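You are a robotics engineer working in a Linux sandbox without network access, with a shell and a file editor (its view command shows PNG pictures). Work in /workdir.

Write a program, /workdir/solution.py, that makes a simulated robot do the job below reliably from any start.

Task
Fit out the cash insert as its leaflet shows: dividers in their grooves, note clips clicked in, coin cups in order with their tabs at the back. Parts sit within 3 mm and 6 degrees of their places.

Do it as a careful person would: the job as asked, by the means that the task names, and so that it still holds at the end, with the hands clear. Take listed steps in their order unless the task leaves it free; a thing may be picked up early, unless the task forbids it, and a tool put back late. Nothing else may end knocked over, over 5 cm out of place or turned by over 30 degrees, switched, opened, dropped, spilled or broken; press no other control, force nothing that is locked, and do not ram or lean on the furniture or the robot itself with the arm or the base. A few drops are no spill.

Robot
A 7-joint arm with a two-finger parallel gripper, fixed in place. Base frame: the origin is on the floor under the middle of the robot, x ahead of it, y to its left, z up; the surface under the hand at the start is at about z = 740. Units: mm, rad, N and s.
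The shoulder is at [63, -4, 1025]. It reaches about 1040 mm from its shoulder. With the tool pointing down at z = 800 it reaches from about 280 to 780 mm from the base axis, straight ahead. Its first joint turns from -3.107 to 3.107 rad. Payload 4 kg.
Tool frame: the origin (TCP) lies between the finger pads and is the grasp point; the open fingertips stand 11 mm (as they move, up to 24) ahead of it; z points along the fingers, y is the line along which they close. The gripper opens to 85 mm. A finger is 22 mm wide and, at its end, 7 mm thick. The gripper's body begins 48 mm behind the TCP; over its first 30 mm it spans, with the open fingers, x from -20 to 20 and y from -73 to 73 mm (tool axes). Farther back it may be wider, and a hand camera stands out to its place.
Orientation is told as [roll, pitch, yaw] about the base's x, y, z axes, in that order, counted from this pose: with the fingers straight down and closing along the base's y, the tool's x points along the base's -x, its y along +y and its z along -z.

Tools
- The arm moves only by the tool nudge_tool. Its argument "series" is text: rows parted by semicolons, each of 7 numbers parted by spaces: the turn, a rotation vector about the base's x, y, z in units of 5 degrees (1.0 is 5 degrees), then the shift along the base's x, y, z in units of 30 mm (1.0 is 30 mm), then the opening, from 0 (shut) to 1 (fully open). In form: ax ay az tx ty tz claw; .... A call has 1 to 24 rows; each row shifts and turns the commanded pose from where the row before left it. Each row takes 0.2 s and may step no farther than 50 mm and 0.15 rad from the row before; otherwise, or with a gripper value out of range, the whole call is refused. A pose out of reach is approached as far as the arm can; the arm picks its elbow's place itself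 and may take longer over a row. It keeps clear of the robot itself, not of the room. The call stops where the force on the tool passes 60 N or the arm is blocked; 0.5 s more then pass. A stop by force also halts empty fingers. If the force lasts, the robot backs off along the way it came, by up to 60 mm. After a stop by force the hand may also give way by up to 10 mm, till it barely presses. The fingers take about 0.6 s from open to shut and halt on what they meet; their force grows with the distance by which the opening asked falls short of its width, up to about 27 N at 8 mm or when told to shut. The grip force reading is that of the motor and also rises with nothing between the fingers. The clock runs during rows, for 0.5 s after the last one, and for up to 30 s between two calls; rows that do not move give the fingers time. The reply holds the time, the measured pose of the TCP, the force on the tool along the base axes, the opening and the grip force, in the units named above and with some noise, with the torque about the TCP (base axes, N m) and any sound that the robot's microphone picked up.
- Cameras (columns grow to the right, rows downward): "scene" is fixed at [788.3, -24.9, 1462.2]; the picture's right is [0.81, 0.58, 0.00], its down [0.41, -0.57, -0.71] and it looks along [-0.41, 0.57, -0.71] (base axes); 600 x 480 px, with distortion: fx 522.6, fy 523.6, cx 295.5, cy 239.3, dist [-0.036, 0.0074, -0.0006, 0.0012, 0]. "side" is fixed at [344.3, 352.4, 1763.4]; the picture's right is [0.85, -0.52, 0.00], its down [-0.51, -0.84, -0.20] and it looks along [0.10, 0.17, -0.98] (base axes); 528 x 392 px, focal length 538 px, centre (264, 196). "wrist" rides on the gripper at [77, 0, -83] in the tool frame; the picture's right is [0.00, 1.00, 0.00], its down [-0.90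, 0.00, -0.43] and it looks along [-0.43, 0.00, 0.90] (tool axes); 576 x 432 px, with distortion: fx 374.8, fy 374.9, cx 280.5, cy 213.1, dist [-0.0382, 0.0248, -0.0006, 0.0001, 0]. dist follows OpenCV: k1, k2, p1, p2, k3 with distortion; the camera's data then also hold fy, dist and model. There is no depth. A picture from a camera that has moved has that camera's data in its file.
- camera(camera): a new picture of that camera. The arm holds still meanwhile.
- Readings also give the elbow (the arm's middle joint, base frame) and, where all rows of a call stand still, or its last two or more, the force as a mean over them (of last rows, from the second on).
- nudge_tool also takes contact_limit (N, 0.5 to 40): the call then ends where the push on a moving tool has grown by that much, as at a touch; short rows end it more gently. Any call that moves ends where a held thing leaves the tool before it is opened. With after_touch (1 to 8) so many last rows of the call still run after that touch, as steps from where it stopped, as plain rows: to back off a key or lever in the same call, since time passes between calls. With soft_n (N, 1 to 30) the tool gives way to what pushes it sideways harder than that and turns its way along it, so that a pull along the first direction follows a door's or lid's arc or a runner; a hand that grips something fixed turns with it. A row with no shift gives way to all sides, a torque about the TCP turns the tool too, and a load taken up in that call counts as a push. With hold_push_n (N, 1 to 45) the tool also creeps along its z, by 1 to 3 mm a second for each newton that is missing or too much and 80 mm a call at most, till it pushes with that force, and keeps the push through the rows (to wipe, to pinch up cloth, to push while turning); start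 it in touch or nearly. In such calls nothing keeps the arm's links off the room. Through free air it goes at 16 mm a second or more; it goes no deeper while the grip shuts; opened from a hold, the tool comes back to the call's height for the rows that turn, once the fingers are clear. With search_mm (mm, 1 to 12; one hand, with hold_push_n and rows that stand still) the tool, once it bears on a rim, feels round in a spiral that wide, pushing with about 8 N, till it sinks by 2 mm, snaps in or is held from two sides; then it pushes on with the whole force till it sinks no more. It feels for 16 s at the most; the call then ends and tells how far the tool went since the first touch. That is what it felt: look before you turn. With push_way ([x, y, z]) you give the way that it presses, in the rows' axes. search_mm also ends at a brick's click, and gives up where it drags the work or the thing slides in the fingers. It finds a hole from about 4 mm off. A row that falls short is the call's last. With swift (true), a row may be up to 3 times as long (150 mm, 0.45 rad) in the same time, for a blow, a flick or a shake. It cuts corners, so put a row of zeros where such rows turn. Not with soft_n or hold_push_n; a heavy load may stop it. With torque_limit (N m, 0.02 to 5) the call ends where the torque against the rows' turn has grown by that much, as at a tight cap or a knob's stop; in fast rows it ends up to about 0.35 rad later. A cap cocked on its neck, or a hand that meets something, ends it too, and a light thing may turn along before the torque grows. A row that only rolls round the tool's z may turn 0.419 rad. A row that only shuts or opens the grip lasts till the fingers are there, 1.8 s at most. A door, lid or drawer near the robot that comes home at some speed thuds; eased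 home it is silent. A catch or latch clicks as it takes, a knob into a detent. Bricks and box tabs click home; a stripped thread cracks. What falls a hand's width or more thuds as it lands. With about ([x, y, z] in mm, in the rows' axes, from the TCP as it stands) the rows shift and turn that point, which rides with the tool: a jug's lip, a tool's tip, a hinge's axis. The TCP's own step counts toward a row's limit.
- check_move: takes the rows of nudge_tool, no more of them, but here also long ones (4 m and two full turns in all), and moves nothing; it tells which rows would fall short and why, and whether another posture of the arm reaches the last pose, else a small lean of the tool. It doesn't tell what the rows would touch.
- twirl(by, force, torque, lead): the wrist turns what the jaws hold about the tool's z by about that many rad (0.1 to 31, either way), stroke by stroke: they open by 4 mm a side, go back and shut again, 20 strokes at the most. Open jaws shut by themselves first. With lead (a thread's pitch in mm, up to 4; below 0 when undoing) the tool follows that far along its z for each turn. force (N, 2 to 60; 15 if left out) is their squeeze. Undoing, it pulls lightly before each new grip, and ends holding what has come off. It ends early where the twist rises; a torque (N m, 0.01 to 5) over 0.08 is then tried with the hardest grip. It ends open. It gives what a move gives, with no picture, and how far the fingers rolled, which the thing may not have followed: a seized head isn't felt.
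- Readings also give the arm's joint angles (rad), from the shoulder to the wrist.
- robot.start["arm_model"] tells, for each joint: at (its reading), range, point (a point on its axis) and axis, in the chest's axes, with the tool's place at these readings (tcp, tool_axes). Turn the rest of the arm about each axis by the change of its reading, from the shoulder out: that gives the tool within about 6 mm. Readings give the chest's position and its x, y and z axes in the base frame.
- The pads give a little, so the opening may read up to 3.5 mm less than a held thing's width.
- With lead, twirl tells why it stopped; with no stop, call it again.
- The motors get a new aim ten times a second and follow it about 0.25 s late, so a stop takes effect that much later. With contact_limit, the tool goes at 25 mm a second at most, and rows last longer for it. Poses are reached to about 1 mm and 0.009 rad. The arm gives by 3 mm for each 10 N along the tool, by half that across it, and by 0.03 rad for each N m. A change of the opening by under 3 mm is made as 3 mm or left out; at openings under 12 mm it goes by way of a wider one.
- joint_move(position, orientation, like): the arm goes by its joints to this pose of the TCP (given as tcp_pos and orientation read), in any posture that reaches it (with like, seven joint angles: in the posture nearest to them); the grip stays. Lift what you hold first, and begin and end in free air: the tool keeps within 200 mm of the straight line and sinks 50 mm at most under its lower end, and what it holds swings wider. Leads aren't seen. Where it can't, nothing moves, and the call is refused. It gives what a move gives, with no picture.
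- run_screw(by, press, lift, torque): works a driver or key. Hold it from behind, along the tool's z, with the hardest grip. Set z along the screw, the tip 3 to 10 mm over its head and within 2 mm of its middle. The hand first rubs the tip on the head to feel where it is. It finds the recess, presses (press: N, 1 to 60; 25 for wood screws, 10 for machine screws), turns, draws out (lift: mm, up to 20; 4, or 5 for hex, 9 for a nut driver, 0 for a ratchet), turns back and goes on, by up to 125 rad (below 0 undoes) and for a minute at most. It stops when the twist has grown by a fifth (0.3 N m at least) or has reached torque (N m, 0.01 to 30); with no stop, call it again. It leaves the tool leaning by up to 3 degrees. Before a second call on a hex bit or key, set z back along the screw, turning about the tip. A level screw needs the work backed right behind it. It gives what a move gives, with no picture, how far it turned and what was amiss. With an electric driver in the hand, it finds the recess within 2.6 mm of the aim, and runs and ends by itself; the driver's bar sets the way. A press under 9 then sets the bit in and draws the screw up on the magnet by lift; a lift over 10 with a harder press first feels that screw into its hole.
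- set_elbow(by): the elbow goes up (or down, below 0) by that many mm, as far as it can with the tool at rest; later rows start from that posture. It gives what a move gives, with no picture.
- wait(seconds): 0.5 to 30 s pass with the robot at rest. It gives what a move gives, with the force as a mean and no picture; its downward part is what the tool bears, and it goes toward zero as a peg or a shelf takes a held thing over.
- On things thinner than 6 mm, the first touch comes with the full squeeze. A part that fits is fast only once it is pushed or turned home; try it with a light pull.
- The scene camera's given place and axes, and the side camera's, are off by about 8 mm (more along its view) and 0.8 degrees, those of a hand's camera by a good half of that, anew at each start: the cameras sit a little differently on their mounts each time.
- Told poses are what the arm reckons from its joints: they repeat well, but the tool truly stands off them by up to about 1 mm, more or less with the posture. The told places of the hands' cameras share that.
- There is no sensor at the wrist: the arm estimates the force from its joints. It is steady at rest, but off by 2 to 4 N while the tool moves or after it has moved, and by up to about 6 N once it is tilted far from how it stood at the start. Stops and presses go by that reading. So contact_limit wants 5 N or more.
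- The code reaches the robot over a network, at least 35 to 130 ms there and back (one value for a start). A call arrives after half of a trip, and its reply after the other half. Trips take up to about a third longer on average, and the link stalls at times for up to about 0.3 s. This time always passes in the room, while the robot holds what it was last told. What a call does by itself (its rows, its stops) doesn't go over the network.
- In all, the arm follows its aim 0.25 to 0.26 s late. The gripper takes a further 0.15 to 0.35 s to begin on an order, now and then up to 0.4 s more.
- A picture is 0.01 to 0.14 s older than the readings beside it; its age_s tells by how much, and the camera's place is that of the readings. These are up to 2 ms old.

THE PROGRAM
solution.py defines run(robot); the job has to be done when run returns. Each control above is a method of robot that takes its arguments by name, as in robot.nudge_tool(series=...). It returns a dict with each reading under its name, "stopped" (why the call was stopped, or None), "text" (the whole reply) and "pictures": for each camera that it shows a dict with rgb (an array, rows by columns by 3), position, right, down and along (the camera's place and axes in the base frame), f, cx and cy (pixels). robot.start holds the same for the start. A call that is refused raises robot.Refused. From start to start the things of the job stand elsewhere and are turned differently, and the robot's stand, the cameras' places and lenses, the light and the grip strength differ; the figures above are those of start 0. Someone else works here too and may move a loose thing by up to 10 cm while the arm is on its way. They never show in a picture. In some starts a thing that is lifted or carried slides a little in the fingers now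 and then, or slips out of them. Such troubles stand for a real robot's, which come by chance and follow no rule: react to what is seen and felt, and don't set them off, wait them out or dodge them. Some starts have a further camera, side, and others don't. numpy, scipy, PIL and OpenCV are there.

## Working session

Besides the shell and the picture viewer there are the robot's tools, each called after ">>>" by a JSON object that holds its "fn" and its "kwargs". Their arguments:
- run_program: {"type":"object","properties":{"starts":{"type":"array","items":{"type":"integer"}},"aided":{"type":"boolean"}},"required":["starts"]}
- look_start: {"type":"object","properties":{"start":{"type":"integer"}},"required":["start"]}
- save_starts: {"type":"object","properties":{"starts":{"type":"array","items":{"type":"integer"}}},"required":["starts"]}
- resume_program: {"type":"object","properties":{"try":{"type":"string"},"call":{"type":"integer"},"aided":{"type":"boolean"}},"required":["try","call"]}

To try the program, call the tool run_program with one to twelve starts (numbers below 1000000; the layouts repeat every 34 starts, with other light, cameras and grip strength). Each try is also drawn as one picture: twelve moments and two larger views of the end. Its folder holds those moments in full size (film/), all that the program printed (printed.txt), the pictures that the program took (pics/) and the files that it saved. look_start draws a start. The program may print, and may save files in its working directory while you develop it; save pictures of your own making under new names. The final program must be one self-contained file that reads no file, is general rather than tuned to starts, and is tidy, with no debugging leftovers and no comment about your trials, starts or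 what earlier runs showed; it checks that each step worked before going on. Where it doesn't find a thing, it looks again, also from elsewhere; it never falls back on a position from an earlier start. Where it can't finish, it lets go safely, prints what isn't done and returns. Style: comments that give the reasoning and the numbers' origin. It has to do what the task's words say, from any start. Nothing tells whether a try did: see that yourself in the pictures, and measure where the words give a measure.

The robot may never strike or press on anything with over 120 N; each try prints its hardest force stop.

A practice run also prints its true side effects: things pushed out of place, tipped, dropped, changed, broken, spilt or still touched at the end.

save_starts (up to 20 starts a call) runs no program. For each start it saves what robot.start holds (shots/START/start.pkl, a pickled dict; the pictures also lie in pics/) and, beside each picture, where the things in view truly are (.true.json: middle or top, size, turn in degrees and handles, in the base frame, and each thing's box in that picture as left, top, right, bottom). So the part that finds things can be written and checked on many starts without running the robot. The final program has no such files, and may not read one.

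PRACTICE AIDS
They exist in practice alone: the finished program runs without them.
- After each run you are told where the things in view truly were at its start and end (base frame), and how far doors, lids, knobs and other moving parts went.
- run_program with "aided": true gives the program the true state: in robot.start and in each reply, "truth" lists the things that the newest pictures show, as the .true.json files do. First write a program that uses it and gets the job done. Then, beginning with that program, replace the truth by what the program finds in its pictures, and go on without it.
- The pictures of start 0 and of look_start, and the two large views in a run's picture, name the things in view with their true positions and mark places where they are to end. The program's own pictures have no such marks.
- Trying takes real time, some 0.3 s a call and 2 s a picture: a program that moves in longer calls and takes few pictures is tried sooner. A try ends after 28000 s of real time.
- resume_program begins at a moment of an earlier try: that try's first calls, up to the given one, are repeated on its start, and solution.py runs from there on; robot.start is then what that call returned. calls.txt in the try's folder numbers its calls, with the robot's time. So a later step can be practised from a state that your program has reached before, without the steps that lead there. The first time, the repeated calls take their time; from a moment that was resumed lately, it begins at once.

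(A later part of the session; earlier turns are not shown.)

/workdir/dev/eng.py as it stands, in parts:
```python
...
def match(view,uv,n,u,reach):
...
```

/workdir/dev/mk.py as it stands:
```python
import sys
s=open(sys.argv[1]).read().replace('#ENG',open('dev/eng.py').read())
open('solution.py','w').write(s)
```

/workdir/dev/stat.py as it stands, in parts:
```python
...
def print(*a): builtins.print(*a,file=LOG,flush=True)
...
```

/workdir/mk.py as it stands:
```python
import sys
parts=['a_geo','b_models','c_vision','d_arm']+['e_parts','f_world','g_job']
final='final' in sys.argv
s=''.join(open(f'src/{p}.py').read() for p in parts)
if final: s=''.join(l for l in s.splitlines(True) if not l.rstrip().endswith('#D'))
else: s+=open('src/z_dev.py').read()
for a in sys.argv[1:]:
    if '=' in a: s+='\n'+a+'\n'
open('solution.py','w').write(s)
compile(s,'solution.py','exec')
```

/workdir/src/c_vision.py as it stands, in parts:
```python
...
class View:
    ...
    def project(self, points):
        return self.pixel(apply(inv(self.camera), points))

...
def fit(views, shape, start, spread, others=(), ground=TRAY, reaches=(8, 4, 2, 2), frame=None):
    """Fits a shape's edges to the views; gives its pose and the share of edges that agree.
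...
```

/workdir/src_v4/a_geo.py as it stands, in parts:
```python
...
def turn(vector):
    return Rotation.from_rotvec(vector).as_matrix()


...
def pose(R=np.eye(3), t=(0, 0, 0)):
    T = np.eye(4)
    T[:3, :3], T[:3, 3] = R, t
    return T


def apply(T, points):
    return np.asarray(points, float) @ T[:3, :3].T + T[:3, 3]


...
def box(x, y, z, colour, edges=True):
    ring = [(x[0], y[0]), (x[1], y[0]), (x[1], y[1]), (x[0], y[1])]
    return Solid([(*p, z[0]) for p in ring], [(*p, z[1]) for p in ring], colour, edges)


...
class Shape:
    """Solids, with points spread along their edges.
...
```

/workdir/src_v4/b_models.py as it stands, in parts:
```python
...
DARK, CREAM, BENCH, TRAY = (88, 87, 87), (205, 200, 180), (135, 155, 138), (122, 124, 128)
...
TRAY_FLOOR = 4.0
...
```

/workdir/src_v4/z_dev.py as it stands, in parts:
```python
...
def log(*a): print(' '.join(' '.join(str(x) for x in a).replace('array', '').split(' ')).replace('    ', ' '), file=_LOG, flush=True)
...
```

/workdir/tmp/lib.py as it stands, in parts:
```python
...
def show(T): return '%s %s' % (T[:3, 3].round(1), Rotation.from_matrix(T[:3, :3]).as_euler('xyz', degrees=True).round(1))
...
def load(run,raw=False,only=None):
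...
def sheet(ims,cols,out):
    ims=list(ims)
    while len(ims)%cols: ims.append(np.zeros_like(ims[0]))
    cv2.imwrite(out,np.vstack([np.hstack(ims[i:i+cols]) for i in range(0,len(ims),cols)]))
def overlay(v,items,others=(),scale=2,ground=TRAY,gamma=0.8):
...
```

View /workdir/runs/022_start138/film.png

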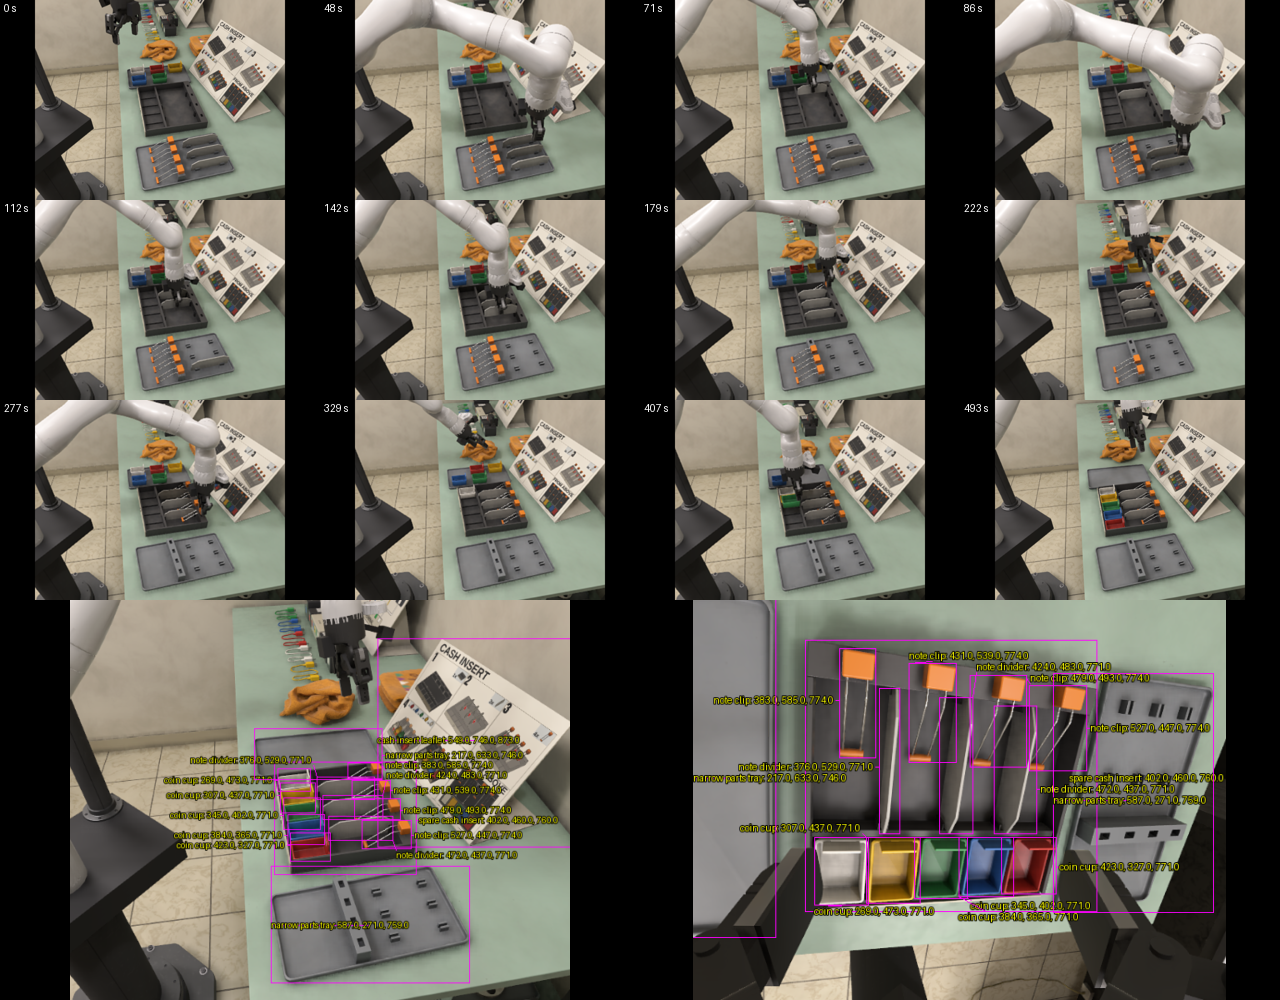

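```bash
cd /workdir && for s in 140 143 145; do echo "--- $s"; grep -n -B22 -A12 "^MISSED" runs/022_start$s/log.txt | grep -v "sight\| pic$" | cut -c1-210; done; echo --- 138;  grep -n -B14 -A22 "^DROPPED" runs/022_start138/log.txt | grep -v "sight\| pic$" | cut -c1-210
```

```text
--- 140
474-   #228 t317 [304.9, 445.7, 800.7] F [1.7, -0.9, -0.8] w 42.8 0.0   
475-   #229 t318 [303.7, 446.3, 828.4] F [0.0, -0.3, -0.3] w 42.8 0.1   
476-   #230 t319 [303.6, 445.4, 878.1] F [-0.3, 0.8, -0.4] w 42.8 0.1   
477-   #231 t321 [324.0, 418.5, 899.2] F [-1.0, 0.6, 0.0] w 85.3 0.1   
479-   #233 t323 [252.1, 453.8, 900.9] F [-0.6, -0.4, 0.8] w 85.3 0.0   
481-  insert 0.76 [-0.02 -0.16 -0.26]
482-  home? white coin cup 0.75 [-0.8 -0.  -0.5] [-0.   1.2  0.1] 
483-== yellow coin cup
484-   #235 t326 [329.5, 678.2, 916.7] F [-0.1, 0.2, 0.9] w 85.3 0.1   
486-   #237 t327 [242.1, 707.9, 917.8] F [0.1, -0.1, -0.7] w 85.3 0.0   
492-  plan 0 home tilts [0.25 0.25]
493-   #239 t330 [308.1, 715.2, 843.9] F [-0.1, 0.0, -0.8] w 43.3 0.0   
495-  approach [282.2 702.5 743.6] [  0.   0. -47.] 0.19 [-7.49  0.66 -0.  ] 
496:MISSED
497-AGAIN yellow coin cup
498-   #241 t332 [336.2, 680.3, 928.6] F [-1.6, 0.3, 0.8] w 84.8 0.0   
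500-   #243 t334 [237.3, 712.5, 927.0] F [-0.2, 0.4, 0.3] w 84.8 0.1   
502-   #245 t337 [279.1, 695.1, 934.4] F [-1.0, -0.1, -1.0] w 84.8 0.0   
504-TRACE 1.19 0.45 [319.9 674.5 743.7] [  0.2   0.7 -46.8] 
505-  plan 0 home tilts [0.2 0.2]
506-   #247 t349 [342.2, 694.3, 843.9] F [0.1, 0.4, -1.2] w 43.3 0.1   
508-  approach [320.3 674.8 743.6] [  0.2   0.7 -46.7] 0.58 [ 0.05  0.48 -0.05] 
--- 143
554-   #281 t380 [233.3, 456.7, 801.8] F [-0.4, 0.9, 2.2] w 42.7 0.1   
555-   #282 t382 [233.7, 457.0, 831.8] F [-0.2, -0.1, 0.4] w 42.7 0.1   
556-   #283 t382 [233.7, 456.4, 881.7] F [-0.6, 0.1, 1.2] w 42.7 0.0   
557-   #284 t384 [252.2, 437.9, 900.7] F [-0.4, 0.7, 1.8] w 85.2 0.1   
559-   #286 t386 [176.3, 463.5, 900.1] F [0.0, -0.4, 0.0] w 85.2 0.1   
561-  insert 0.77 [-0.33 -0.07 -0.09]
562-  home? green coin cup 0.59 [ 1.3 -1.   0.3] [-0.3  0.3 -0.5] 
563-== blue coin cup
564-   #288 t388 [82.1, 584.2, 917.1] F [0.1, -0.1, 0.5] w 85.2 0.0   
566-   #290 t390 [-9.2, 581.8, 916.0] F [0.2, -0.7, 0.4] w 85.2 0.1   
572-  plan 0 home tilts [0.1 0.1]
573-   #292 t394 [59.2, 585.2, 844.3] F [0.6, -0.8, 0.1] w 42.7 0.0   
575-  approach [ 36.  565.1 744.1] [ -0.   -0.  -45.4] 0.12 [-1.85 -0.4   0.  ] 
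576:MISSED
577-AGAIN blue coin cup
578-   #294 t396 [88.7, 592.3, 926.3] F [-1.3, -0.4, 0.8] w 85.2 0.1   
580-   #296 t398 [-15.3, 588.6, 924.8] F [0.0, -1.3, 0.9] w 85.2 0.0   
582-   #298 t401 [30.9, 569.2, 936.1] F [-0.6, 0.9, 1.3] w 85.2 0.2   
584-TRACE 1.1 0.4 [  0.5 622.6 744.5] [ -0.3  -0.9 -45.2] 
585-  plan 0 home tilts [0.1 0.1]
586-   #300 t413 [22.0, 645.6, 843.0] F [-0.1, 0.5, 1.4] w 42.7 0.0   
588-  approach [  0.5 622.9 744.5] [ -0.3  -0.9 -45.2] 0.48 [-0.25  0.22 -0.  ] 
--- 145
595-   #308 t419 [389.9, 378.0, 802.1] F [-0.5, 0.9, 0.8] w 42.9 0.2   
596-   #309 t421 [389.7, 378.3, 828.2] F [-0.9, -0.2, -0.7] w 42.9 0.0   
597-   #310 t422 [389.7, 378.0, 878.2] F [-1.2, -0.6, 0.5] w 42.9 0.0   
598-   #311 t423 [409.5, 337.6, 899.6] F [-1.8, -0.2, 0.2] w 85.3 0.0   
600-   #313 t425 [346.9, 389.8, 901.0] F [-0.2, 0.0, 1.4] w 85.3 0.1   
602-  insert 0.8 [ 0.16  0.06 -0.16]
603-  home? blue coin cup 0.64 [-0.4 -0.6  0.2] [ 0.4 -0.  -0.6] 
604-== red coin cup
605-   #315 t428 [215.5, 684.1, 915.1] F [-2.0, -0.7, 1.1] w 85.3 0.0   
607-   #317 t430 [124.8, 698.3, 916.8] F [-0.9, 0.2, -0.3] w 85.3 0.0   
613-  plan 0 home tilts [0.1 0.1]
614-   #319 t434 [189.5, 693.1, 844.6] F [-0.9, 1.1, 0.5] w 43.2 0.1   
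616-  approach [169.1 669.5 743.8] [  0. 0.  -45.6] 0.09 [ 2.93 -0.07 -0.  ] 
617:MISSED
618-AGAIN red coin cup
619-   #321 t436 [220.3, 680.9, 927.0] F [0.6, 1.1, -0.9] w 85.3 0.0   
621-   #323 t438 [118.2, 696.7, 924.8] F [-0.6, -0.4, 0.7] w 85.3 0.1   
623-   #325 t440 [161.7, 677.3, 935.1] F [-0.5, 0.5, 0.6] w 85.3 0.0   
625-TRACE 1.23 0.49 [215.4 717.4 743.8] [  0.3   0.1 -44.6] 
626-  plan 0 home tilts [0.26 0.25]
627-   #327 t451 [234.8, 737.7, 845.2] F [0.0, 0.7, 0.2] w 42.9 0.2   
629-  approach [215.4 717.2 743.9] [  0.3   0.1 -44.6] 0.56 [ 0.18 -0.09  0.08] 
--- 138
490-  plan 0 home tilts [0.35 0.35]
491-   #238 t333 [278.6, 750.5, 845.8] F [3.3, -1.6, 1.5] w 42.8 0.0   
493-  approach [257.9 732.  744.2] [ -0.1  -0.  -44.4] 0.66 [-1.07 -0.69  0.06] 
494-   #240 t334 [276.5, 751.9, 836.6] F [3.4, -1.2, 0.4] w 42.8 0.1   
495-   #241 t336 [276.5, 751.9, 801.0] F [2.1, -1.8, 0.3] w 42.8 0.0 {'contact_limit': 10}  
496-   #242 t337 [276.6, 751.6, 801.5] F [1.1, -1.4, 0.6] w 34.0 43.6   
498-   #244 t339 [276.8, 751.4, 825.8] F [2.4, -1.0, -0.5] w 34.0 43.6   
499-   #245 t340 [277.7, 751.2, 866.7] F [0.7, -1.1, 1.6] w 0.0 35.1  stopped in row 3: the held thing left the tool; the commanded pose is now the measured one 
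500:DROPPED
501-   #246 t341 [277.6, 751.3, 866.8] F [0.7, -0.9, 1.6] w 42.8 0.0   
502-   #247 t343 [277.9, 750.4, 896.6] F [0.9, -2.3, 0.8] w 42.8 0.1   
503-   #248 t344 [277.6, 750.3, 946.9] F [1.4, -2.2, -0.3] w 42.8 0.0   
504-AGAIN yellow coin cup
505-   #249 t346 [306.9, 710.5, 926.5] F [1.5, -3.5, 0.5] w 85.3 0.1   
507-   #251 t348 [194.1, 670.6, 910.9] F [1.7, -1.6, 1.7] w 85.3 0.1   
509-   #253 t350 [248.7, 722.1, 935.3] F [0.9, -1.7, 0.4] w 85.3 0.1   
511-TRACE 1.23 0.46 [290.5 764.1 750.2] [  9.8   1.2 -48.2] 
512-  plan 0 home tilts [0.47 0.3 ]
513-   #255 t362 [305.1, 773.3, 854.7] F [2.4, -1.1, 0.2] w 42.8 0.0   
515-  approach [290.9 764.4 750. ] [ 10. 1.1 -48.2] 0.59 [ 0.07  0.45 -0.2 ] 
516-   #257 t363 [304.5, 774.6, 846.9] F [2.0, -1.8, 2.2] w 42.8 0.0   
517-   #258 t365 [304.3, 775.4, 810.6] F [1.2, -2.4, 0.4] w 42.8 0.2 {'contact_limit': 10}  
518-   #259 t366 [304.3, 775.2, 810.6] F [1.3, -2.4, 0.5] w 34.0 44.0   
520-   #261 t368 [305.5, 774.4, 836.0] F [1.6, -1.6, -1.1] w 34.0 43.5   
521-   #262 t369 [305.2, 774.9, 867.0] F [0.5, -1.7, 1.0] w 34.0 44.0   
522-   #263 t372 [327.0, 458.1, 866.7] F [2.4, -1.1, -0.4] w 34.0 43.9   
```

```bash
cd /workdir && for r in 0{04,05,06,07,08,09,10,11,12,19,20,21,22}; do for d in runs/${r}_start*; do [ -f $d/log.txt ] && awk -v d=$d '/^== /{c=$0} /LETFALL/{lf=1} /^DROPPED|^MISSED|left the tool/{print d, c, substr($0,1,110)}' $d/log.txt; done; done 2>/dev/null | cut -c1-170; ls runs | cut -d_ -f1 | uniq -c | tr '\n' ' '
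```

```text
runs/010_start10 == divider 0.2 30.0    carry4 47.7 [461.7, 437.8, 863.8] w 0.0 21.0 stopped in row 1: the held thing left the tool; th   INHAND [-
runs/019_start101 == note clip 3 MISSED
runs/019_start109 == yellow coin cup MISSED
runs/019_start112 == white coin cup MISSED
runs/020_start114 == green coin cup MISSED
runs/020_start118 == white coin cup    #225 t344 [543.4, 499.0, 813.6] F [-1.5, 1.5, -0.1] w 0.0 21.4 {'contact_limit': 10} stopped in row 5: the 
runs/020_start118 == white coin cup    #227 t345 [543.0, 498.5, 823.5] F [-0.7, 0.6, -1.7] w 0.0 25.2  stopped in row 2: the held thing left the t
runs/020_start123 == green coin cup MISSED
runs/021_start133 == blue coin cup    #298 t419 [196.3, 603.5, 825.1] F [0.9, -0.5, -0.5] w 22.8 0.0  stopped in row 4: the held thing left the t
runs/021_start133 == blue coin cup DROPPED
runs/021_start136 == green coin cup MISSED
runs/022_start138 == yellow coin cup    #245 t340 [277.7, 751.2, 866.7] F [0.7, -1.1, 1.6] w 0.0 35.1  stopped in row 3: the held thing left the to
runs/022_start138 == yellow coin cup DROPPED
runs/022_start140 == yellow coin cup MISSED
runs/022_start143 == blue coin cup MISSED
runs/022_start145 == red coin cup MISSED
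      1 002       1 004       1 005       1 006       1 007       1 008       6 009      10 010      10 011       2 012       6 013       8 014       6 015       1 016       4 017       4 018      12 019      12 020      12 021      12 022 
```

```bash
cd /workdir && python3 mk.py final && wc -l solution.py && awk 'length>100{print FILENAME":"NR": "length}' solution.py | wc -l && awk 'length>100{print NR": "$0}' solution.py | cut -c1-150; cat > tmp/unused.py <<'E'
import ast,re,collections
s=open('solution.py').read(); t=ast.parse(s)
names=collections.Counter(re.findall(r'[A-Za-z_]\w*',s))
for n in ast.walk(t):
    if isinstance(n,(ast.FunctionDef,ast.ClassDef)) and names[n.name]<2: print('unused def',n.name)
    if isinstance(n,ast.Name) and isinstance(n.ctx,ast.Store) and names[n.id]<2: print('unused',n.id,n.lineno)
    if isinstance(n,ast.Attribute) and isinstance(n.ctx,ast.Store) and names[n.attr]<2: print('unused attr',n.attr)
    if isinstance(n,ast.FunctionDef):
        loads={x.id for x in ast.walk(n) if isinstance(x,ast.Name) and isinstance(x.ctx,ast.Load)}
        for x in ast.walk(n):
            if isinstance(x,ast.Name) and isinstance(x.ctx,ast.Store) and x.id not in loads and x.id!='_': print('local',n.name,x.id)
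        for a in n.args.args:
            if a.arg not in loads and a.arg!='self': print('arg',n.name,a.arg)
import builtins
defined={n.name for n in ast.walk(t) if isinstance(n,(ast.FunctionDef,ast.ClassDef))}|{n.id for n in ast.walk(t) if isinstance(n,ast.Name) and isinstance(n.ctx,ast.Store)}|{n.arg for n in ast.walk(t) if isinstance(n,ast.arg)}|{(a.asname or a.name) for n in ast.walk(t) if isinstance(n,(ast.Import,ast.ImportFrom)) for a in n.names}|{n.name for n in ast.walk(t) if isinstance(n,ast.ExceptHandler)}
print('undefined',{n.id for n in ast.walk(t) if isinstance(n,ast.Name)}-defined-set(dir(builtins)))
E
python3 tmp/unused.py
```

```text
1519 solution.py
19
219: CUP_BODY = Shape([box((-24, 24), (-35, 35), (0, 30), DARK), box((-17, 17), (32, 35), (30, 50), DARK)])
251:         box((-20, 20), (-50, 50), (-78, -48), HIDDEN), box((-45, 45), (-45, 45), (-160, -78), HIDDEN),
279:                          y * g + p1 * (r + 2 * y * y) + 2 * p2 * x * y], -1) * self.focal + self.centre
544:         outside = [body.distance(apply(inv(T), patch.reshape(-1, 3) + (0, 0, z))) > 1 for z in heights]
572:         Q = apply(inv(view.camera), self.corner + self.CELL * np.indices(self.SIZE).reshape(3, -1).T)
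599:         cells = np.unravel_index(rng.choice(chance.size, throws, p=chance / chance.sum()), self.SIZE)
770:         """Goes to goal at this height or above, unwinding if it falls short; tells if it arrived."""
791:             R = turn([0, 0, self.outward(point)]) @ turn([0, roll, 0]) @ turn([further, 0, 0]) @ hand(spin, lean)
885:     stages = [pose(turn([0, 0, side * np.pi / 2]) @ turn([-0.26, 0, 0]), (x - 8 * side, -81.4, FLOOR + 9))
1025:         places += [550 * unit((turn([0, 0, angle]) @ hand_at)[:2]) for angle in (0, 0.5, -0.5, 1, -1)]
1044:                 seen = [cv2.remap(view.image, np.float32(view.project(rail)), None, cv2.INTER_LINEAR,
1095:                                           np.r_[centre[:2], self.bench], radius, 3 * part.alike + 1):
1096:                 T, share = best_fit(views, part.shape, T @ part.twins, (4, 6, 0.1, 1e-3, 1e-3, 0.06),
1129:                 T = min(found, key=lambda F: apart(F, item[1])[0]) if found else self.trace(part, place)
1134:         for by, beyond in ((by, beyond) for beyond in (60, -100) for by in (0, 200, -200, 380, -380)):
1263:             np.minimum(self.room(points + by * way + 5 * Z, scene), 15).sum() for by in (10, 20, 30)))
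1288:             seen, share = fit([arm.look()], part.shape, T, (4, 4, 0.1, 2e-3, 2e-3, 0.04), world.fixed(),
1402:         """A part that meets a wall tips in the fingers with hardly any force, so it is looked at."""
1483:             place, home = (part.middle(T), True) if world.is_home(part, T) else self.transfer(part, T)
undefined set()
```

```bash
cd /workdir && cat > tmp/drops.py <<'E'
import sys,re,glob,numpy as np
from scipy.spatial.transform import Rotation
for r in sys.argv[2:]:
  for d in sorted(glob.glob(f'runs/{r}_start*')):
    L=open(d+'/log.txt').read().splitlines(); cur=None; ev=[]; out=[]
    def flush():
        if cur and sys.argv[1] in cur and len(ev)>2: print(d[5:],cur,'|',' '.join(ev)[:420])
    for l in L:
        if l.startswith('== '): flush(); cur=l[3:].split(' [')[0]; ev=[]
        if m:=re.match(r'TRACE (\S+) (\S+) \[(.*?)\] \[(.*?)\]( TRUE \[(.*?)\])?',l):
            R=Rotation.from_euler('xyz',np.array(m[4].split(),float),degrees=True).as_matrix()
            e=np.linalg.norm(np.array(m[6].split(),float)) if m[6] else 0
            ev.append(f'T({m[1]} up={np.round(R[2],1).tolist()} z{float(m[3].split()[2])-740:.0f} e{e:.0f})'.replace(', ',',').replace('0.','.'))
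        elif m:=re.match(r' *plan (\d+) (home)?',l): ev.append('p'+m[1]+('h' if m[2] else 's'))
        elif m:=re.match(r' *home\? .*? (\d\.\d+) ',l): ev.append('H'+m[1])
        elif m:=re.match(r' *(LETFALL \w+ \S+|[A-Z]{4,})',l):
            if m[1] not in('AGAIN','DROPPED'): ev.append(m[1].replace('LETFALL ',''))
    flush()
E
python3 tmp/drops.py clip 014 015 016 017 018 | grep "early\|carry" | cut -c1-400
```

```text
Traceback (most recent call last):
  File "/workdir/tmp/drops.py", line 5, in <module>
    L=open(d+'/log.txt').read().splitlines(); cur=None; ev=[]; out=[]
      ~~~~^^^^^^^^^^^^^^
FileNotFoundError: [Errno 2] No such file or directory: 'runs/016_start0/log.txt'
```

```bash
cd /workdir && python3 tmp/drops.py divider 014 015 016 017 018 | grep "early\|carry" | cut -c1-400
```

```text
Traceback (most recent call last):
  File "/workdir/tmp/drops.py", line 5, in <module>
    L=open(d+'/log.txt').read().splitlines(); cur=None; ev=[]; out=[]
      ~~~~^^^^^^^^^^^^^^
FileNotFoundError: [Errno 2] No such file or directory: 'runs/016_start0/log.txt'
```

```bash
cd /workdir && python3 tmp/drops.py clip 017 018 | grep "early\|carry" | cut -c1-400; echo; python3 tmp/drops.py divider 017 018 | grep "early\|carry" | cut -c1-400
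```

```text
018_start1 note clip 2 | p0h carry 0.09 T(1.17 up=[.0,.4,-.9] z21 e1) LATER p0h H0.61
018_start1 note clip 3 | p0h carry 0.16 T(1.22 up=[-.7,-.3,.7] z12 e1) p0h MISSED T(1.25 up=[-.8,-.2,.6] z12 e1) LATER T(1.15 up=[-.0,.4,-.9] z20 e1) DRAG T(1.07 up=[-.0,.4,-.9] z20 e1) LATER T(1.34 up=[-.8,-.2,.6] z11 e1) p0h MISSED T(1.34 up=[-.7,-.3,.7] z11 e1) p0h MISSED T(1.28 up=[-.6,-.3,.7] z12 e0) p0h MISSED T(1.36 up=[-.7,-.3,.7] z13 e1) p0h MISSED T(1.32 up=[-.6,-.2,.8] z13 e1) p0h MISSE
018_start16 note clip 1 | p0h carry 0.17 T(1.25 up=[-.1,-.2,1.0] z14 e0) p0h H0.64
018_start16 note clip 4 | p0h early 33 T(1.4 up=[-.0,.1,1.0] z39 e2) p0h H0.62
018_start3 note clip 1 | p0h early 37 T(1.42 up=[-.0,.1,1.0] z39 e1) p0h H0.64
018_start3 note clip 2 | p0h carry 0.98 T(1.11 up=[1.0,-.0,.0] z17 e1) LATER p0h H0.58 T(1.36 up=[-.0,-.1,1.0] z42 e1) p0h H0.58 PRESS H0.59
018_start3 note clip 3 | p0h carry 0.06 T(1.3 up=[-.2,-.3,.9] z14 e6) p0h MISSED T(1.29 up=[.0,.4,-.9] z25 e1) LATER T(.92 up=[1.0,-.0,.0] z16 e2) DRAG T(1.04 up=[1.0,-.0,-.0] z15 e2) LATER T(1.3 up=[.0,.4,-.9] z25 e1) DRAG T(1.25 up=[-.1,-.3,.9] z15 e6) p0h MISSED p0h MISSED T(1.01 up=[1.0,-.0,.0] z16 e2) DRAG T(1.06 up=[1.0,-.0,-.0] z16 e2) DRAG T(1.03 up=[1.0,-.0,-.0] z16 e1) DRAG T(.94 up=[1.0
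018_start8 note clip 2 | p0h carry 0.55 T(1.07 up=[.0,.4,-.9] z26 e1) LATER p0h H0.65
018_start8 note clip 3 | p0h carry 0.11 T(.8 up=[-1.0,-.1,-.0] z17 e1) LATER p0h BLOCKED BLOCKED BLOCKED H0.68 PRESS H0.64

018_start1 divider 1 | p0h carry 0.21 T(1.26 up=[-1.0,-.0,.0] z1 e1) LATER p0h H0.9
018_start16 divider 3 | p0h carry 0.68 T(1.3 up=[.9,.2,-.2] z31 e1) p4s MISSED T(1.29 up=[-.9,-.2,-.2] z32 e0) p3s T(.5 up=[.0,1.0,.0] z176 e111) SURVEY SWEEP T(.74 up=[.1,-.4,.9] z20 e149) T(.82 up=[-.2,1.0,-.1] z-49 e223) DRAG UNWIND T(1.1 up=[.2,-.0,1.0] z-35 e235) DRAG SURVEY SWEEP T(.88 up=[.7,.7,.0] z52 e190) p1s MISSED T(.88 up=[.5,-.3,.8] z-32 e206) DRAG T(.79 up=[.4,-.2,.9] z-7 e234) SURV
018_start3 divider 1 | p0h carry 0.47 T(1.34 up=[1.0,.0,.0] z7 e1) LATER p0h H0.93
018_start3 divider 3 | p0h p0h carry 0.77 T(1.36 up=[-1.0,-.0,.0] z7 e1) DRAG T(1.31 up=[1.0,.0,.0] z7 e1) DRAG T(1.3 up=[1.0,.0,.0] z7 e1) DRAG T(1.34 up=[-1.0,-.0,.0] z7 e1) DRAG SURVEY SWEEP T(1.31 up=[-1.0,-.0,.0] z8 e1) DRAG T(1.31 up=[1.0,.0,.0] z7 e1) DRAG T(1.3 up=[1.0,.0,.0] z7 e0) DRAG T(1.35 up=[-1.0,-.0,.0] z7 e1) DRAG T(1.25 up=[1.0,.0,.0] z7 e0) DRAG
018_start8 divider 1 | p0h carry 0.21 T(1.2 up=[-.8,-.0,.6] z5 e2) LATER p0h H0.89
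```

```bash
cd /workdir && cat > tmp/slides.py <<'E'
import re,glob
for d in sorted(glob.glob('runs/009_start*')+glob.glob('runs/01[0129]_start*')+glob.glob('runs/02*_start*')):
    try: L=open(d+'/log.txt').read().splitlines()
    except: continue
    cur='';ev={}
    for l in L:
        if l.startswith('=='): cur=l[3:].split(' [')[0].replace('coin ','').replace('note ','')
        m=re.match(r' *(in hand|slide) (\S+)( \S+)?',l)
        try:
            if m and (abs(float(m[2]))>2.4 or m[1]!='slide' and abs(float(m[3]))>2.9): ev[cur]=m[2]+(m[3] if m[1]!='slide' else '')
        except: pass
        if 'left the tool' in l: ev[cur]='LOST'
    if ev: print(d[5:],ev)
E
python3 tmp/slides.py
```

```text
010_start10 {'divider 0.2 30.0': 'LOST'}
019_start103 {'clip 3': '2.0 3.0', 'yellow cup': '-2.0 4.0'}
019_start105 {'divider 3': '25.5'}
019_start109 {'divider 3': '5.4', 'clip 2': '2.0 3.0', 'red cup': '0.0 3.0'}
019_start111 {'yellow cup': '0.5 3.0', 'blue cup': '-0.5 4.0'}
019_start112 {'divider 1': '2.5', 'clip 2': '0.5 3.5', 'yellow cup': '0.0 3.0'}
020_start115 {'clip 3': '1.5 3.0'}
020_start116 {'divider 2': '6.1', 'clip 1': '1.0 3.5'}
020_start117 {'divider 1': '4.2'}
020_start118 {'divider 1': '6.1', 'clip 3': '1.5 3.5', 'white cup': '-3.0 24.0'}
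020_start123 {'divider 3': '7.0', 'clip 1': '1.5 3.5', 'clip 3': '1.5 3.5', 'clip 4': '2.0 3.5', 'white cup': '-0.5 6.5'}
021_start126 {'divider 2': '4.7', 'divider 3': '3.0'}
021_start127 {'clip 2': '2.5 6.5', 'green cup': '-0.0 4.0'}
021_start129 {'divider 2': '2.6', 'divider 3': '9.6'}
021_start133 {'divider 3': '30.5', 'clip 2': '1.5 3.0', 'blue cup': 'LOST'}
022_start138 {'yellow cup': 'LOST', 'red cup': '1.0 3.5'}
022_start139 {'clip 2': '2.5 6.5'}
022_start140 {'divider 1': '6.4'}
022_start141 {'divider 3': '3.8', 'clip 2': '1.0 3.5', 'clip 3': '1.0 4.0', 'clip 4': '1.0 4.5', 'blue cup': '1.0 4.0'}
022_start148 {'divider 1': '5.8', 'white cup': '-0.0 4.0', 'green cup': '0.5 3.5'}
```

```bash
cd /workdir && awk '/^== note clip 3/{p=1} /^== note clip 4/{p=0} p' runs/018_start1/log.txt | grep -v "sight\| pic$" | cut -c1-230 | sed -n 12,60p
```

```text
   #311 t601 [439.0, 487.0, 867.2] F [-0.8, 0.5, 1.5] w 30.0 0.1   
LETFALL carry 0.16
   #312 t603 [439.6, 487.4, 892.0] F [0.1, 1.0, -0.4] w 30.0 0.1   
DROPPED
   #313 t604 [439.7, 487.3, 891.8] F [0.2, 1.0, -0.3] w 26.9 0.0   
   #314 t605 [439.1, 487.0, 922.2] F [-0.3, 0.9, -0.9] w 26.9 0.1   
   #315 t606 [439.0, 486.8, 971.9] F [-0.1, -0.3, 0.2] w 26.9 0.0   
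AGAIN note clip 3
   #316 t608 [473.5, 454.7, 925.3] F [-1.8, 0.1, 2.3] w 85.2 0.0   
   #318 t610 [391.0, 515.6, 926.0] F [0.5, 0.1, 0.1] w 85.2 0.0   
   #320 t612 [413.9, 472.3, 935.4] F [-1.5, 1.3, 0.6] w 85.2 0.0   
TRACE 1.22 0.49 [466.9 419.6 751.6] [-21.3  44.2 -33.3] TRUE [ 0.3  0.2 -1.4] tilt 48 z 756.0
  plan 0 home tilts [0.78 0.25]
   #322 t622 [513.2, 397.4, 803.2] F [-1.8, 0.9, 3.1] w 28.3 0.0   
  approach [467.4 419.7 751.6] [-21.3  44.2 -33.2] 0.51 [0.31 0.23 0.41] TRUE [-0.1 -0.  -1.9] tilt 48 z 756.0
   #324 t623 [507.3, 401.7, 797.3] F [-1.0, 0.7, 1.7] w 28.3 0.0   
   #325 t625 [491.7, 412.0, 779.4] F [-2.9, 1.7, 4.1] w 28.8 0.0 {'contact_limit': 10} stopped in row 5: the force on the tool changed by as much as was asked; the commanded pose now lies on the row's line, as far along as the too
   #326 t626 [493.2, 410.1, 779.4] F [-1.6, 1.1, 4.2] w 29.3 0.1   
   #327 t627 [510.2, 399.2, 799.3] F [-3.2, 0.9, 1.7] w 28.3 0.1   
   #328 t628 [509.4, 399.3, 849.8] F [-1.2, 0.4, 1.5] w 28.3 0.0   
MISSED
AGAIN note clip 3
   #329 t630 [507.4, 369.3, 925.6] F [-0.8, 1.2, 1.2] w 85.2 0.0   
   #331 t632 [433.7, 442.1, 925.4] F [1.0, 1.2, -0.2] w 85.2 0.1   
   #333 t634 [450.6, 395.8, 935.3] F [-0.4, 2.2, 1.9] w 85.2 0.1   
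TRACE 1.25 0.55 [463.6 422.1 751.7] [-21.9  52.4 -35.7] TRUE [-1.   0.1 -0.8] tilt 55 z 757.0
LATER
   #335 t644 [507.5, 392.6, 897.9] F [-0.8, 1.0, 0.4] w 85.2 0.0   
   #337 t646 [439.8, 456.6, 898.6] F [1.7, -0.1, -0.5] w 85.2 0.1   
   #339 t648 [516.3, 393.8, 925.6] F [-1.6, -0.4, 0.7] w 85.2 0.1   
   #341 t650 [442.1, 465.0, 925.9] F [2.2, 1.1, -0.5] w 85.2 0.0   
   #343 t653 [458.9, 418.9, 934.9] F [-0.6, -0.2, 1.0] w 85.2 0.2   
TRACE 1.15 0.6 [483.6 460.2 760.5] [154.6   1.  125.9] TRUE [ 0.6 -0.2  0.2] tilt 154 z 750.0
DRAG
   #345 t662 [491.8, 469.1, 822.8] F [-0.1, 0.5, -0.1] w 0.0 22.5   
   #346 t664 [492.7, 468.5, 792.2] F [-0.5, 0.4, 0.1] w 0.0 22.3 {'contact_limit': 10}  
   #347 t666 [493.6, 469.3, 788.8] F [1.4, 1.0, 2.0] w 0.0 22.3 {'contact_limit': 6} stopped in row 6: the force on the tool changed by as much as was asked; the commanded pose now lies on the row's line, as far along as the tool 
   #348 t668 [518.4, 453.2, 788.1] F [-0.4, 0.7, 0.8] w 0.0 22.6 {'contact_limit': 10}  
   #349 t669 [518.5, 452.9, 848.4] F [0.5, 0.7, 0.0] w 0.0 22.7   
AGAIN note clip 3
   #350 t671 [511.4, 425.7, 925.9] F [-1.5, 0.4, -0.6] w 85.2 0.0   
   #352 t673 [433.6, 493.4, 925.3] F [0.7, 0.3, -0.9] w 85.2 0.1   
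   #354 t675 [455.0, 447.3, 935.8] F [-0.5, 0.4, 0.9] w 85.2 0.0   
TRACE 1.07 0.58 [484.5 460.7 760.1] [155.1   0.1 127. ] TRUE [ 0.7 -0.2  0.1] tilt 154 z 750.0
LATER
   #356 t684 [494.4, 371.4, 903.7] F [-1.6, 1.7, 1.7] w 85.2 0.0   
   #358 t686 [427.5, 436.0, 904.3] F [0.3, 1.1, -0.3] w 85.2 0.2   
   #360 t689 [504.0, 372.4, 925.9] F [-1.1, 1.1, 0.8] w 85.2 0.1   
   #362 t691 [430.1, 443.8, 925.3] F [2.0, 0.5, 0.1] w 85.2 0.0   
```

```bash
cd /workdir && cat > tmp/r35.py <<'E'
exec(open('tmp/lib.py').read())
L=[t for f in glob.glob(f'shots/0/pics/000_*.true.json') for t in json.load(open(f))['things']]
print([t for t in L if 'tray' in t['name']][:2])
import re
run='021_start126'; Lg=open(f'runs/{run}/log.txt').read().splitlines()
i=next(k for k,l in enumerate(Lg) if l.startswith('== note clip 1')); pp=[int(m[1]) for l in Lg[i:i+8] if (m:=re.match(r' +#(\d+) pic',l))][:2]
j=next(k for k,l in enumerate(Lg) if l.startswith('== note clip 4')); pp+=[int(m[1]) for l in Lg[j:j+8] if (m:=re.match(r' +#(\d+) pic',l))][:2]
V,sv,rec=load(run,only=pp); print(pp)
tr=[t for r in rec[:20] if r[2] and 'truth' in r[2] for t in r[2]['truth'] if 'tray' in t['name'] and t['centre'][2]>750][0]; print(tr)
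sheet([overlay(V[p],[],scale=1.6) for p in pp],2,'tmp/a.png')
E
timeout 200 python3 tmp/r35.py
```

```text
[{'name': 'narrow parts tray', 'centre': [579.0, 343.0, 759.0], 'size': [170.0, 320.0, 38.0], 'yaw': -40.0, 'tilt': 0, 'foot_top_z': [740.0, 778.0], 'box': [192, 182, 414, 394]}, {'name': 'narrow parts tray', 'centre': [579.0, 343.0, 759.0], 'size': [170.0, 320.0, 38.0], 'yaw': -40.0, 'tilt': 0, 'foot_top_z': [740.0, 778.0], 'box': [315, 156, 424, 336]}]
[100, 102, 181, 183]
{'name': 'narrow parts tray', 'centre': [608.0, 143.0, 759.0], 'size': [170.0, 320.0, 38.0], 'yaw': -40.0, 'tilt': 0, 'foot_top_z': [740.0, 778.0]}
```

View /workdir/tmp/a.png

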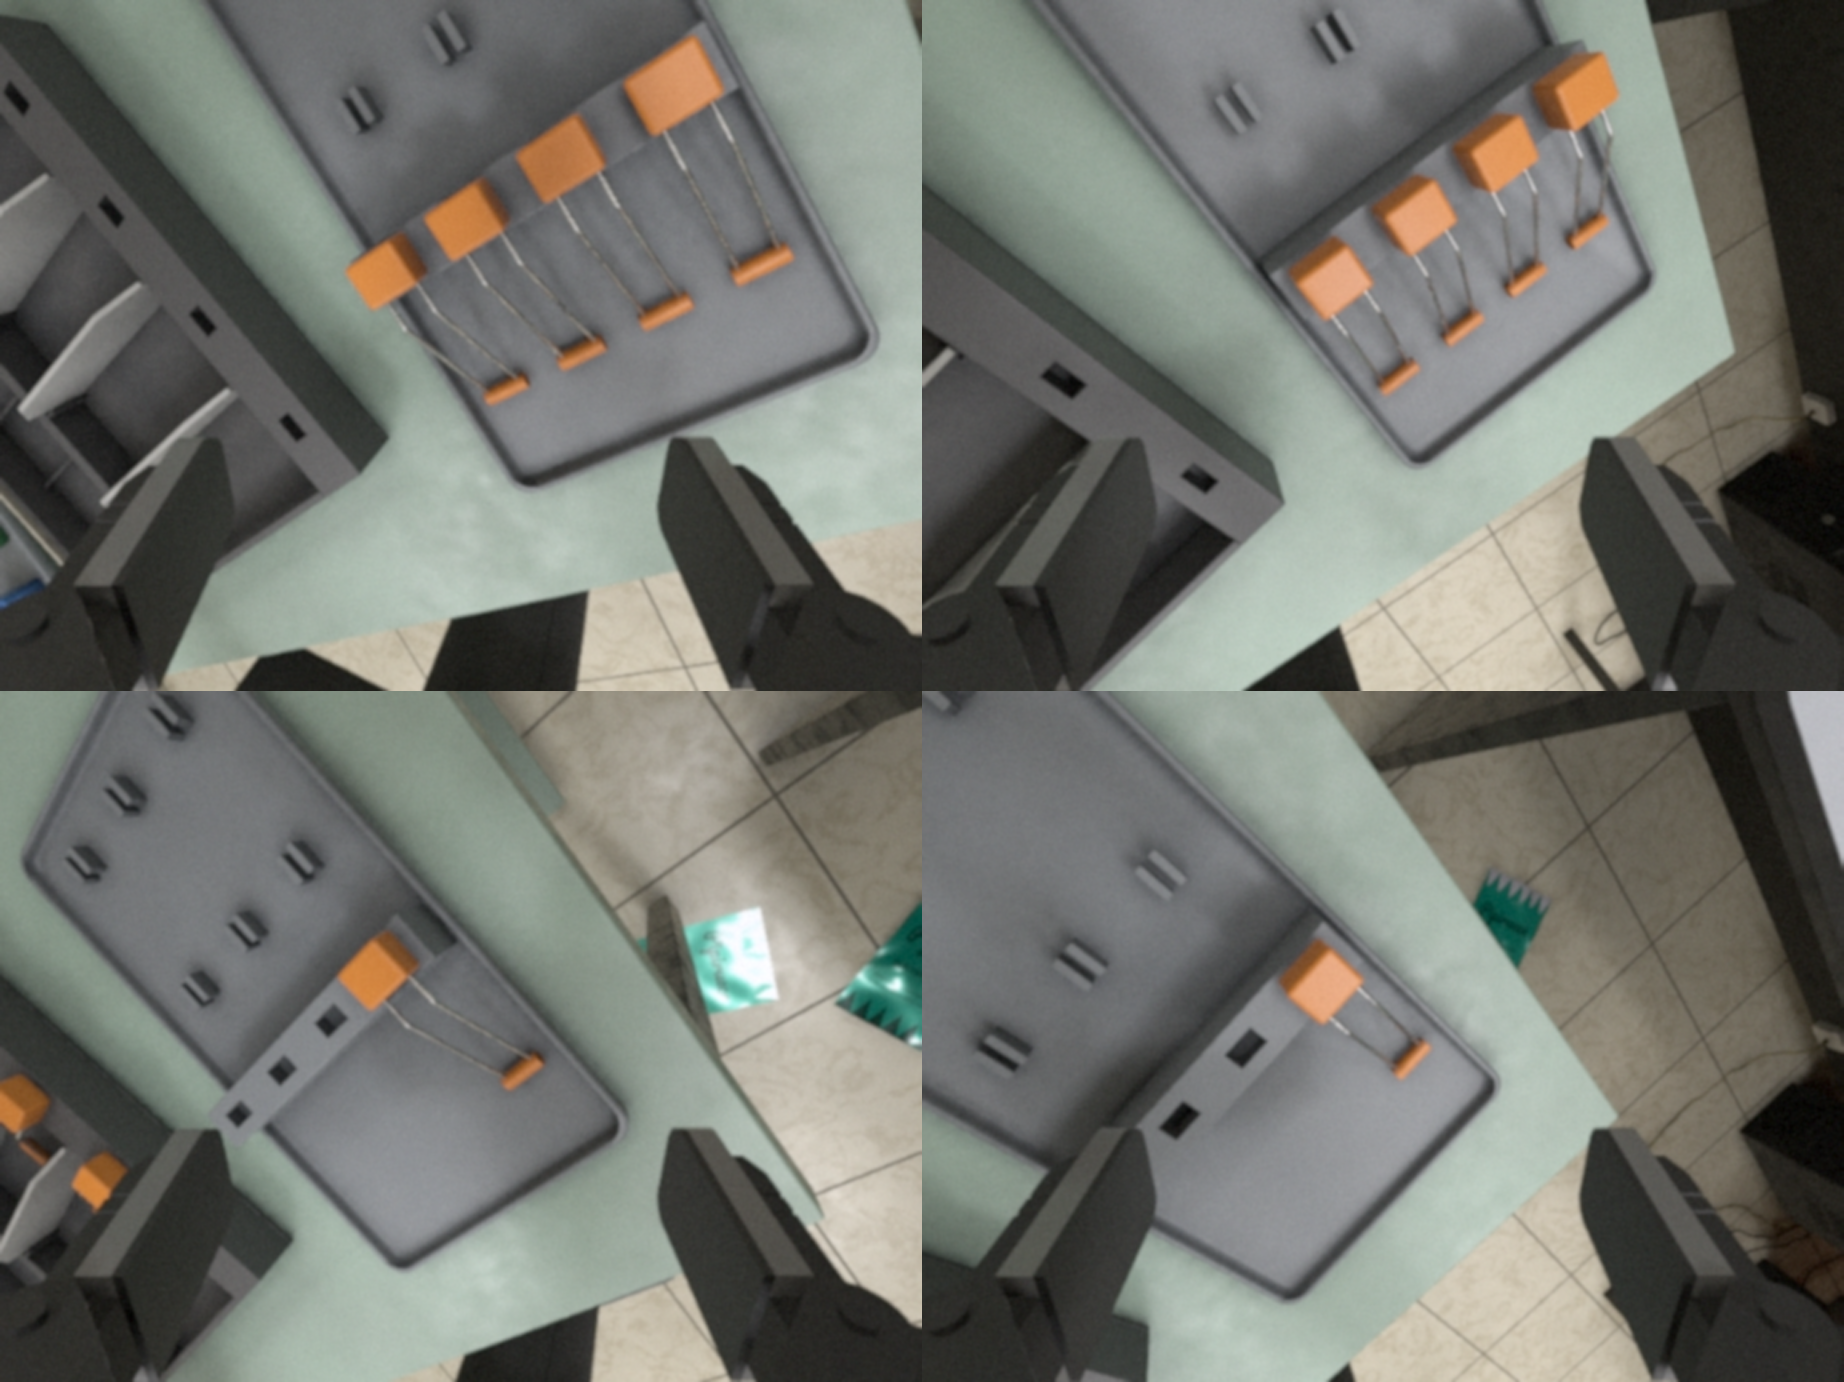

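```bash
cd /workdir && cat > tmp/r36.py <<'E'
exec(open('tmp/lib.py').read())
def rack_shape():
    solids=[box((-85,85),(-130,190),(0,TRAY_FLOOR),TRAY),box((-82,82),(-12,12),(0,38),TRAY)]
    solids+=[box(x,(-130,190),(0,12),TRAY) for x in ((-85,-82),(82,85))]
    solids+=[box((-85,85),y,(0,12),TRAY) for y in ((-130,-127),(187,190))]
    solids+=[box((x-5,x+5),(y-7,y+7),(0,16),TRAY) for x in (-48,0,48) for y in (64,146)]
    return Shape(solids,foot=TRAY_FLOOR)
RACK=rack_shape()
pp=[100,102,181,183]; V,sv,rec=load('021_start126',only=pp)
T=pose(turn([0,0,np.radians(-39.6)]),(588.5,120.1,739.9))
F,sh=fit([V[p] for p in pp],RACK,T,(3,3,0.1,1e-3,1e-3,0.02),ground=BENCH); print(show(F),sh)
ims=[]
for p in pp:
    im=overlay(V[p],[],scale=1.6)
    for q in V[p].project(apply(F,RACK.points)): cv2.circle(im,tuple(np.round(((q+0.5)*1.6-0.5)*16).astype(int)),14,(0,0,255),-1,cv2.LINE_AA,4)
    ims.append(im)
sheet(ims,2,'tmp/a.png')
E
timeout 200 python3 tmp/r36.py
```

```text
[588.3 120.  739.5] [  0.   -0.1 -39.6] 0.5623919220365565
```

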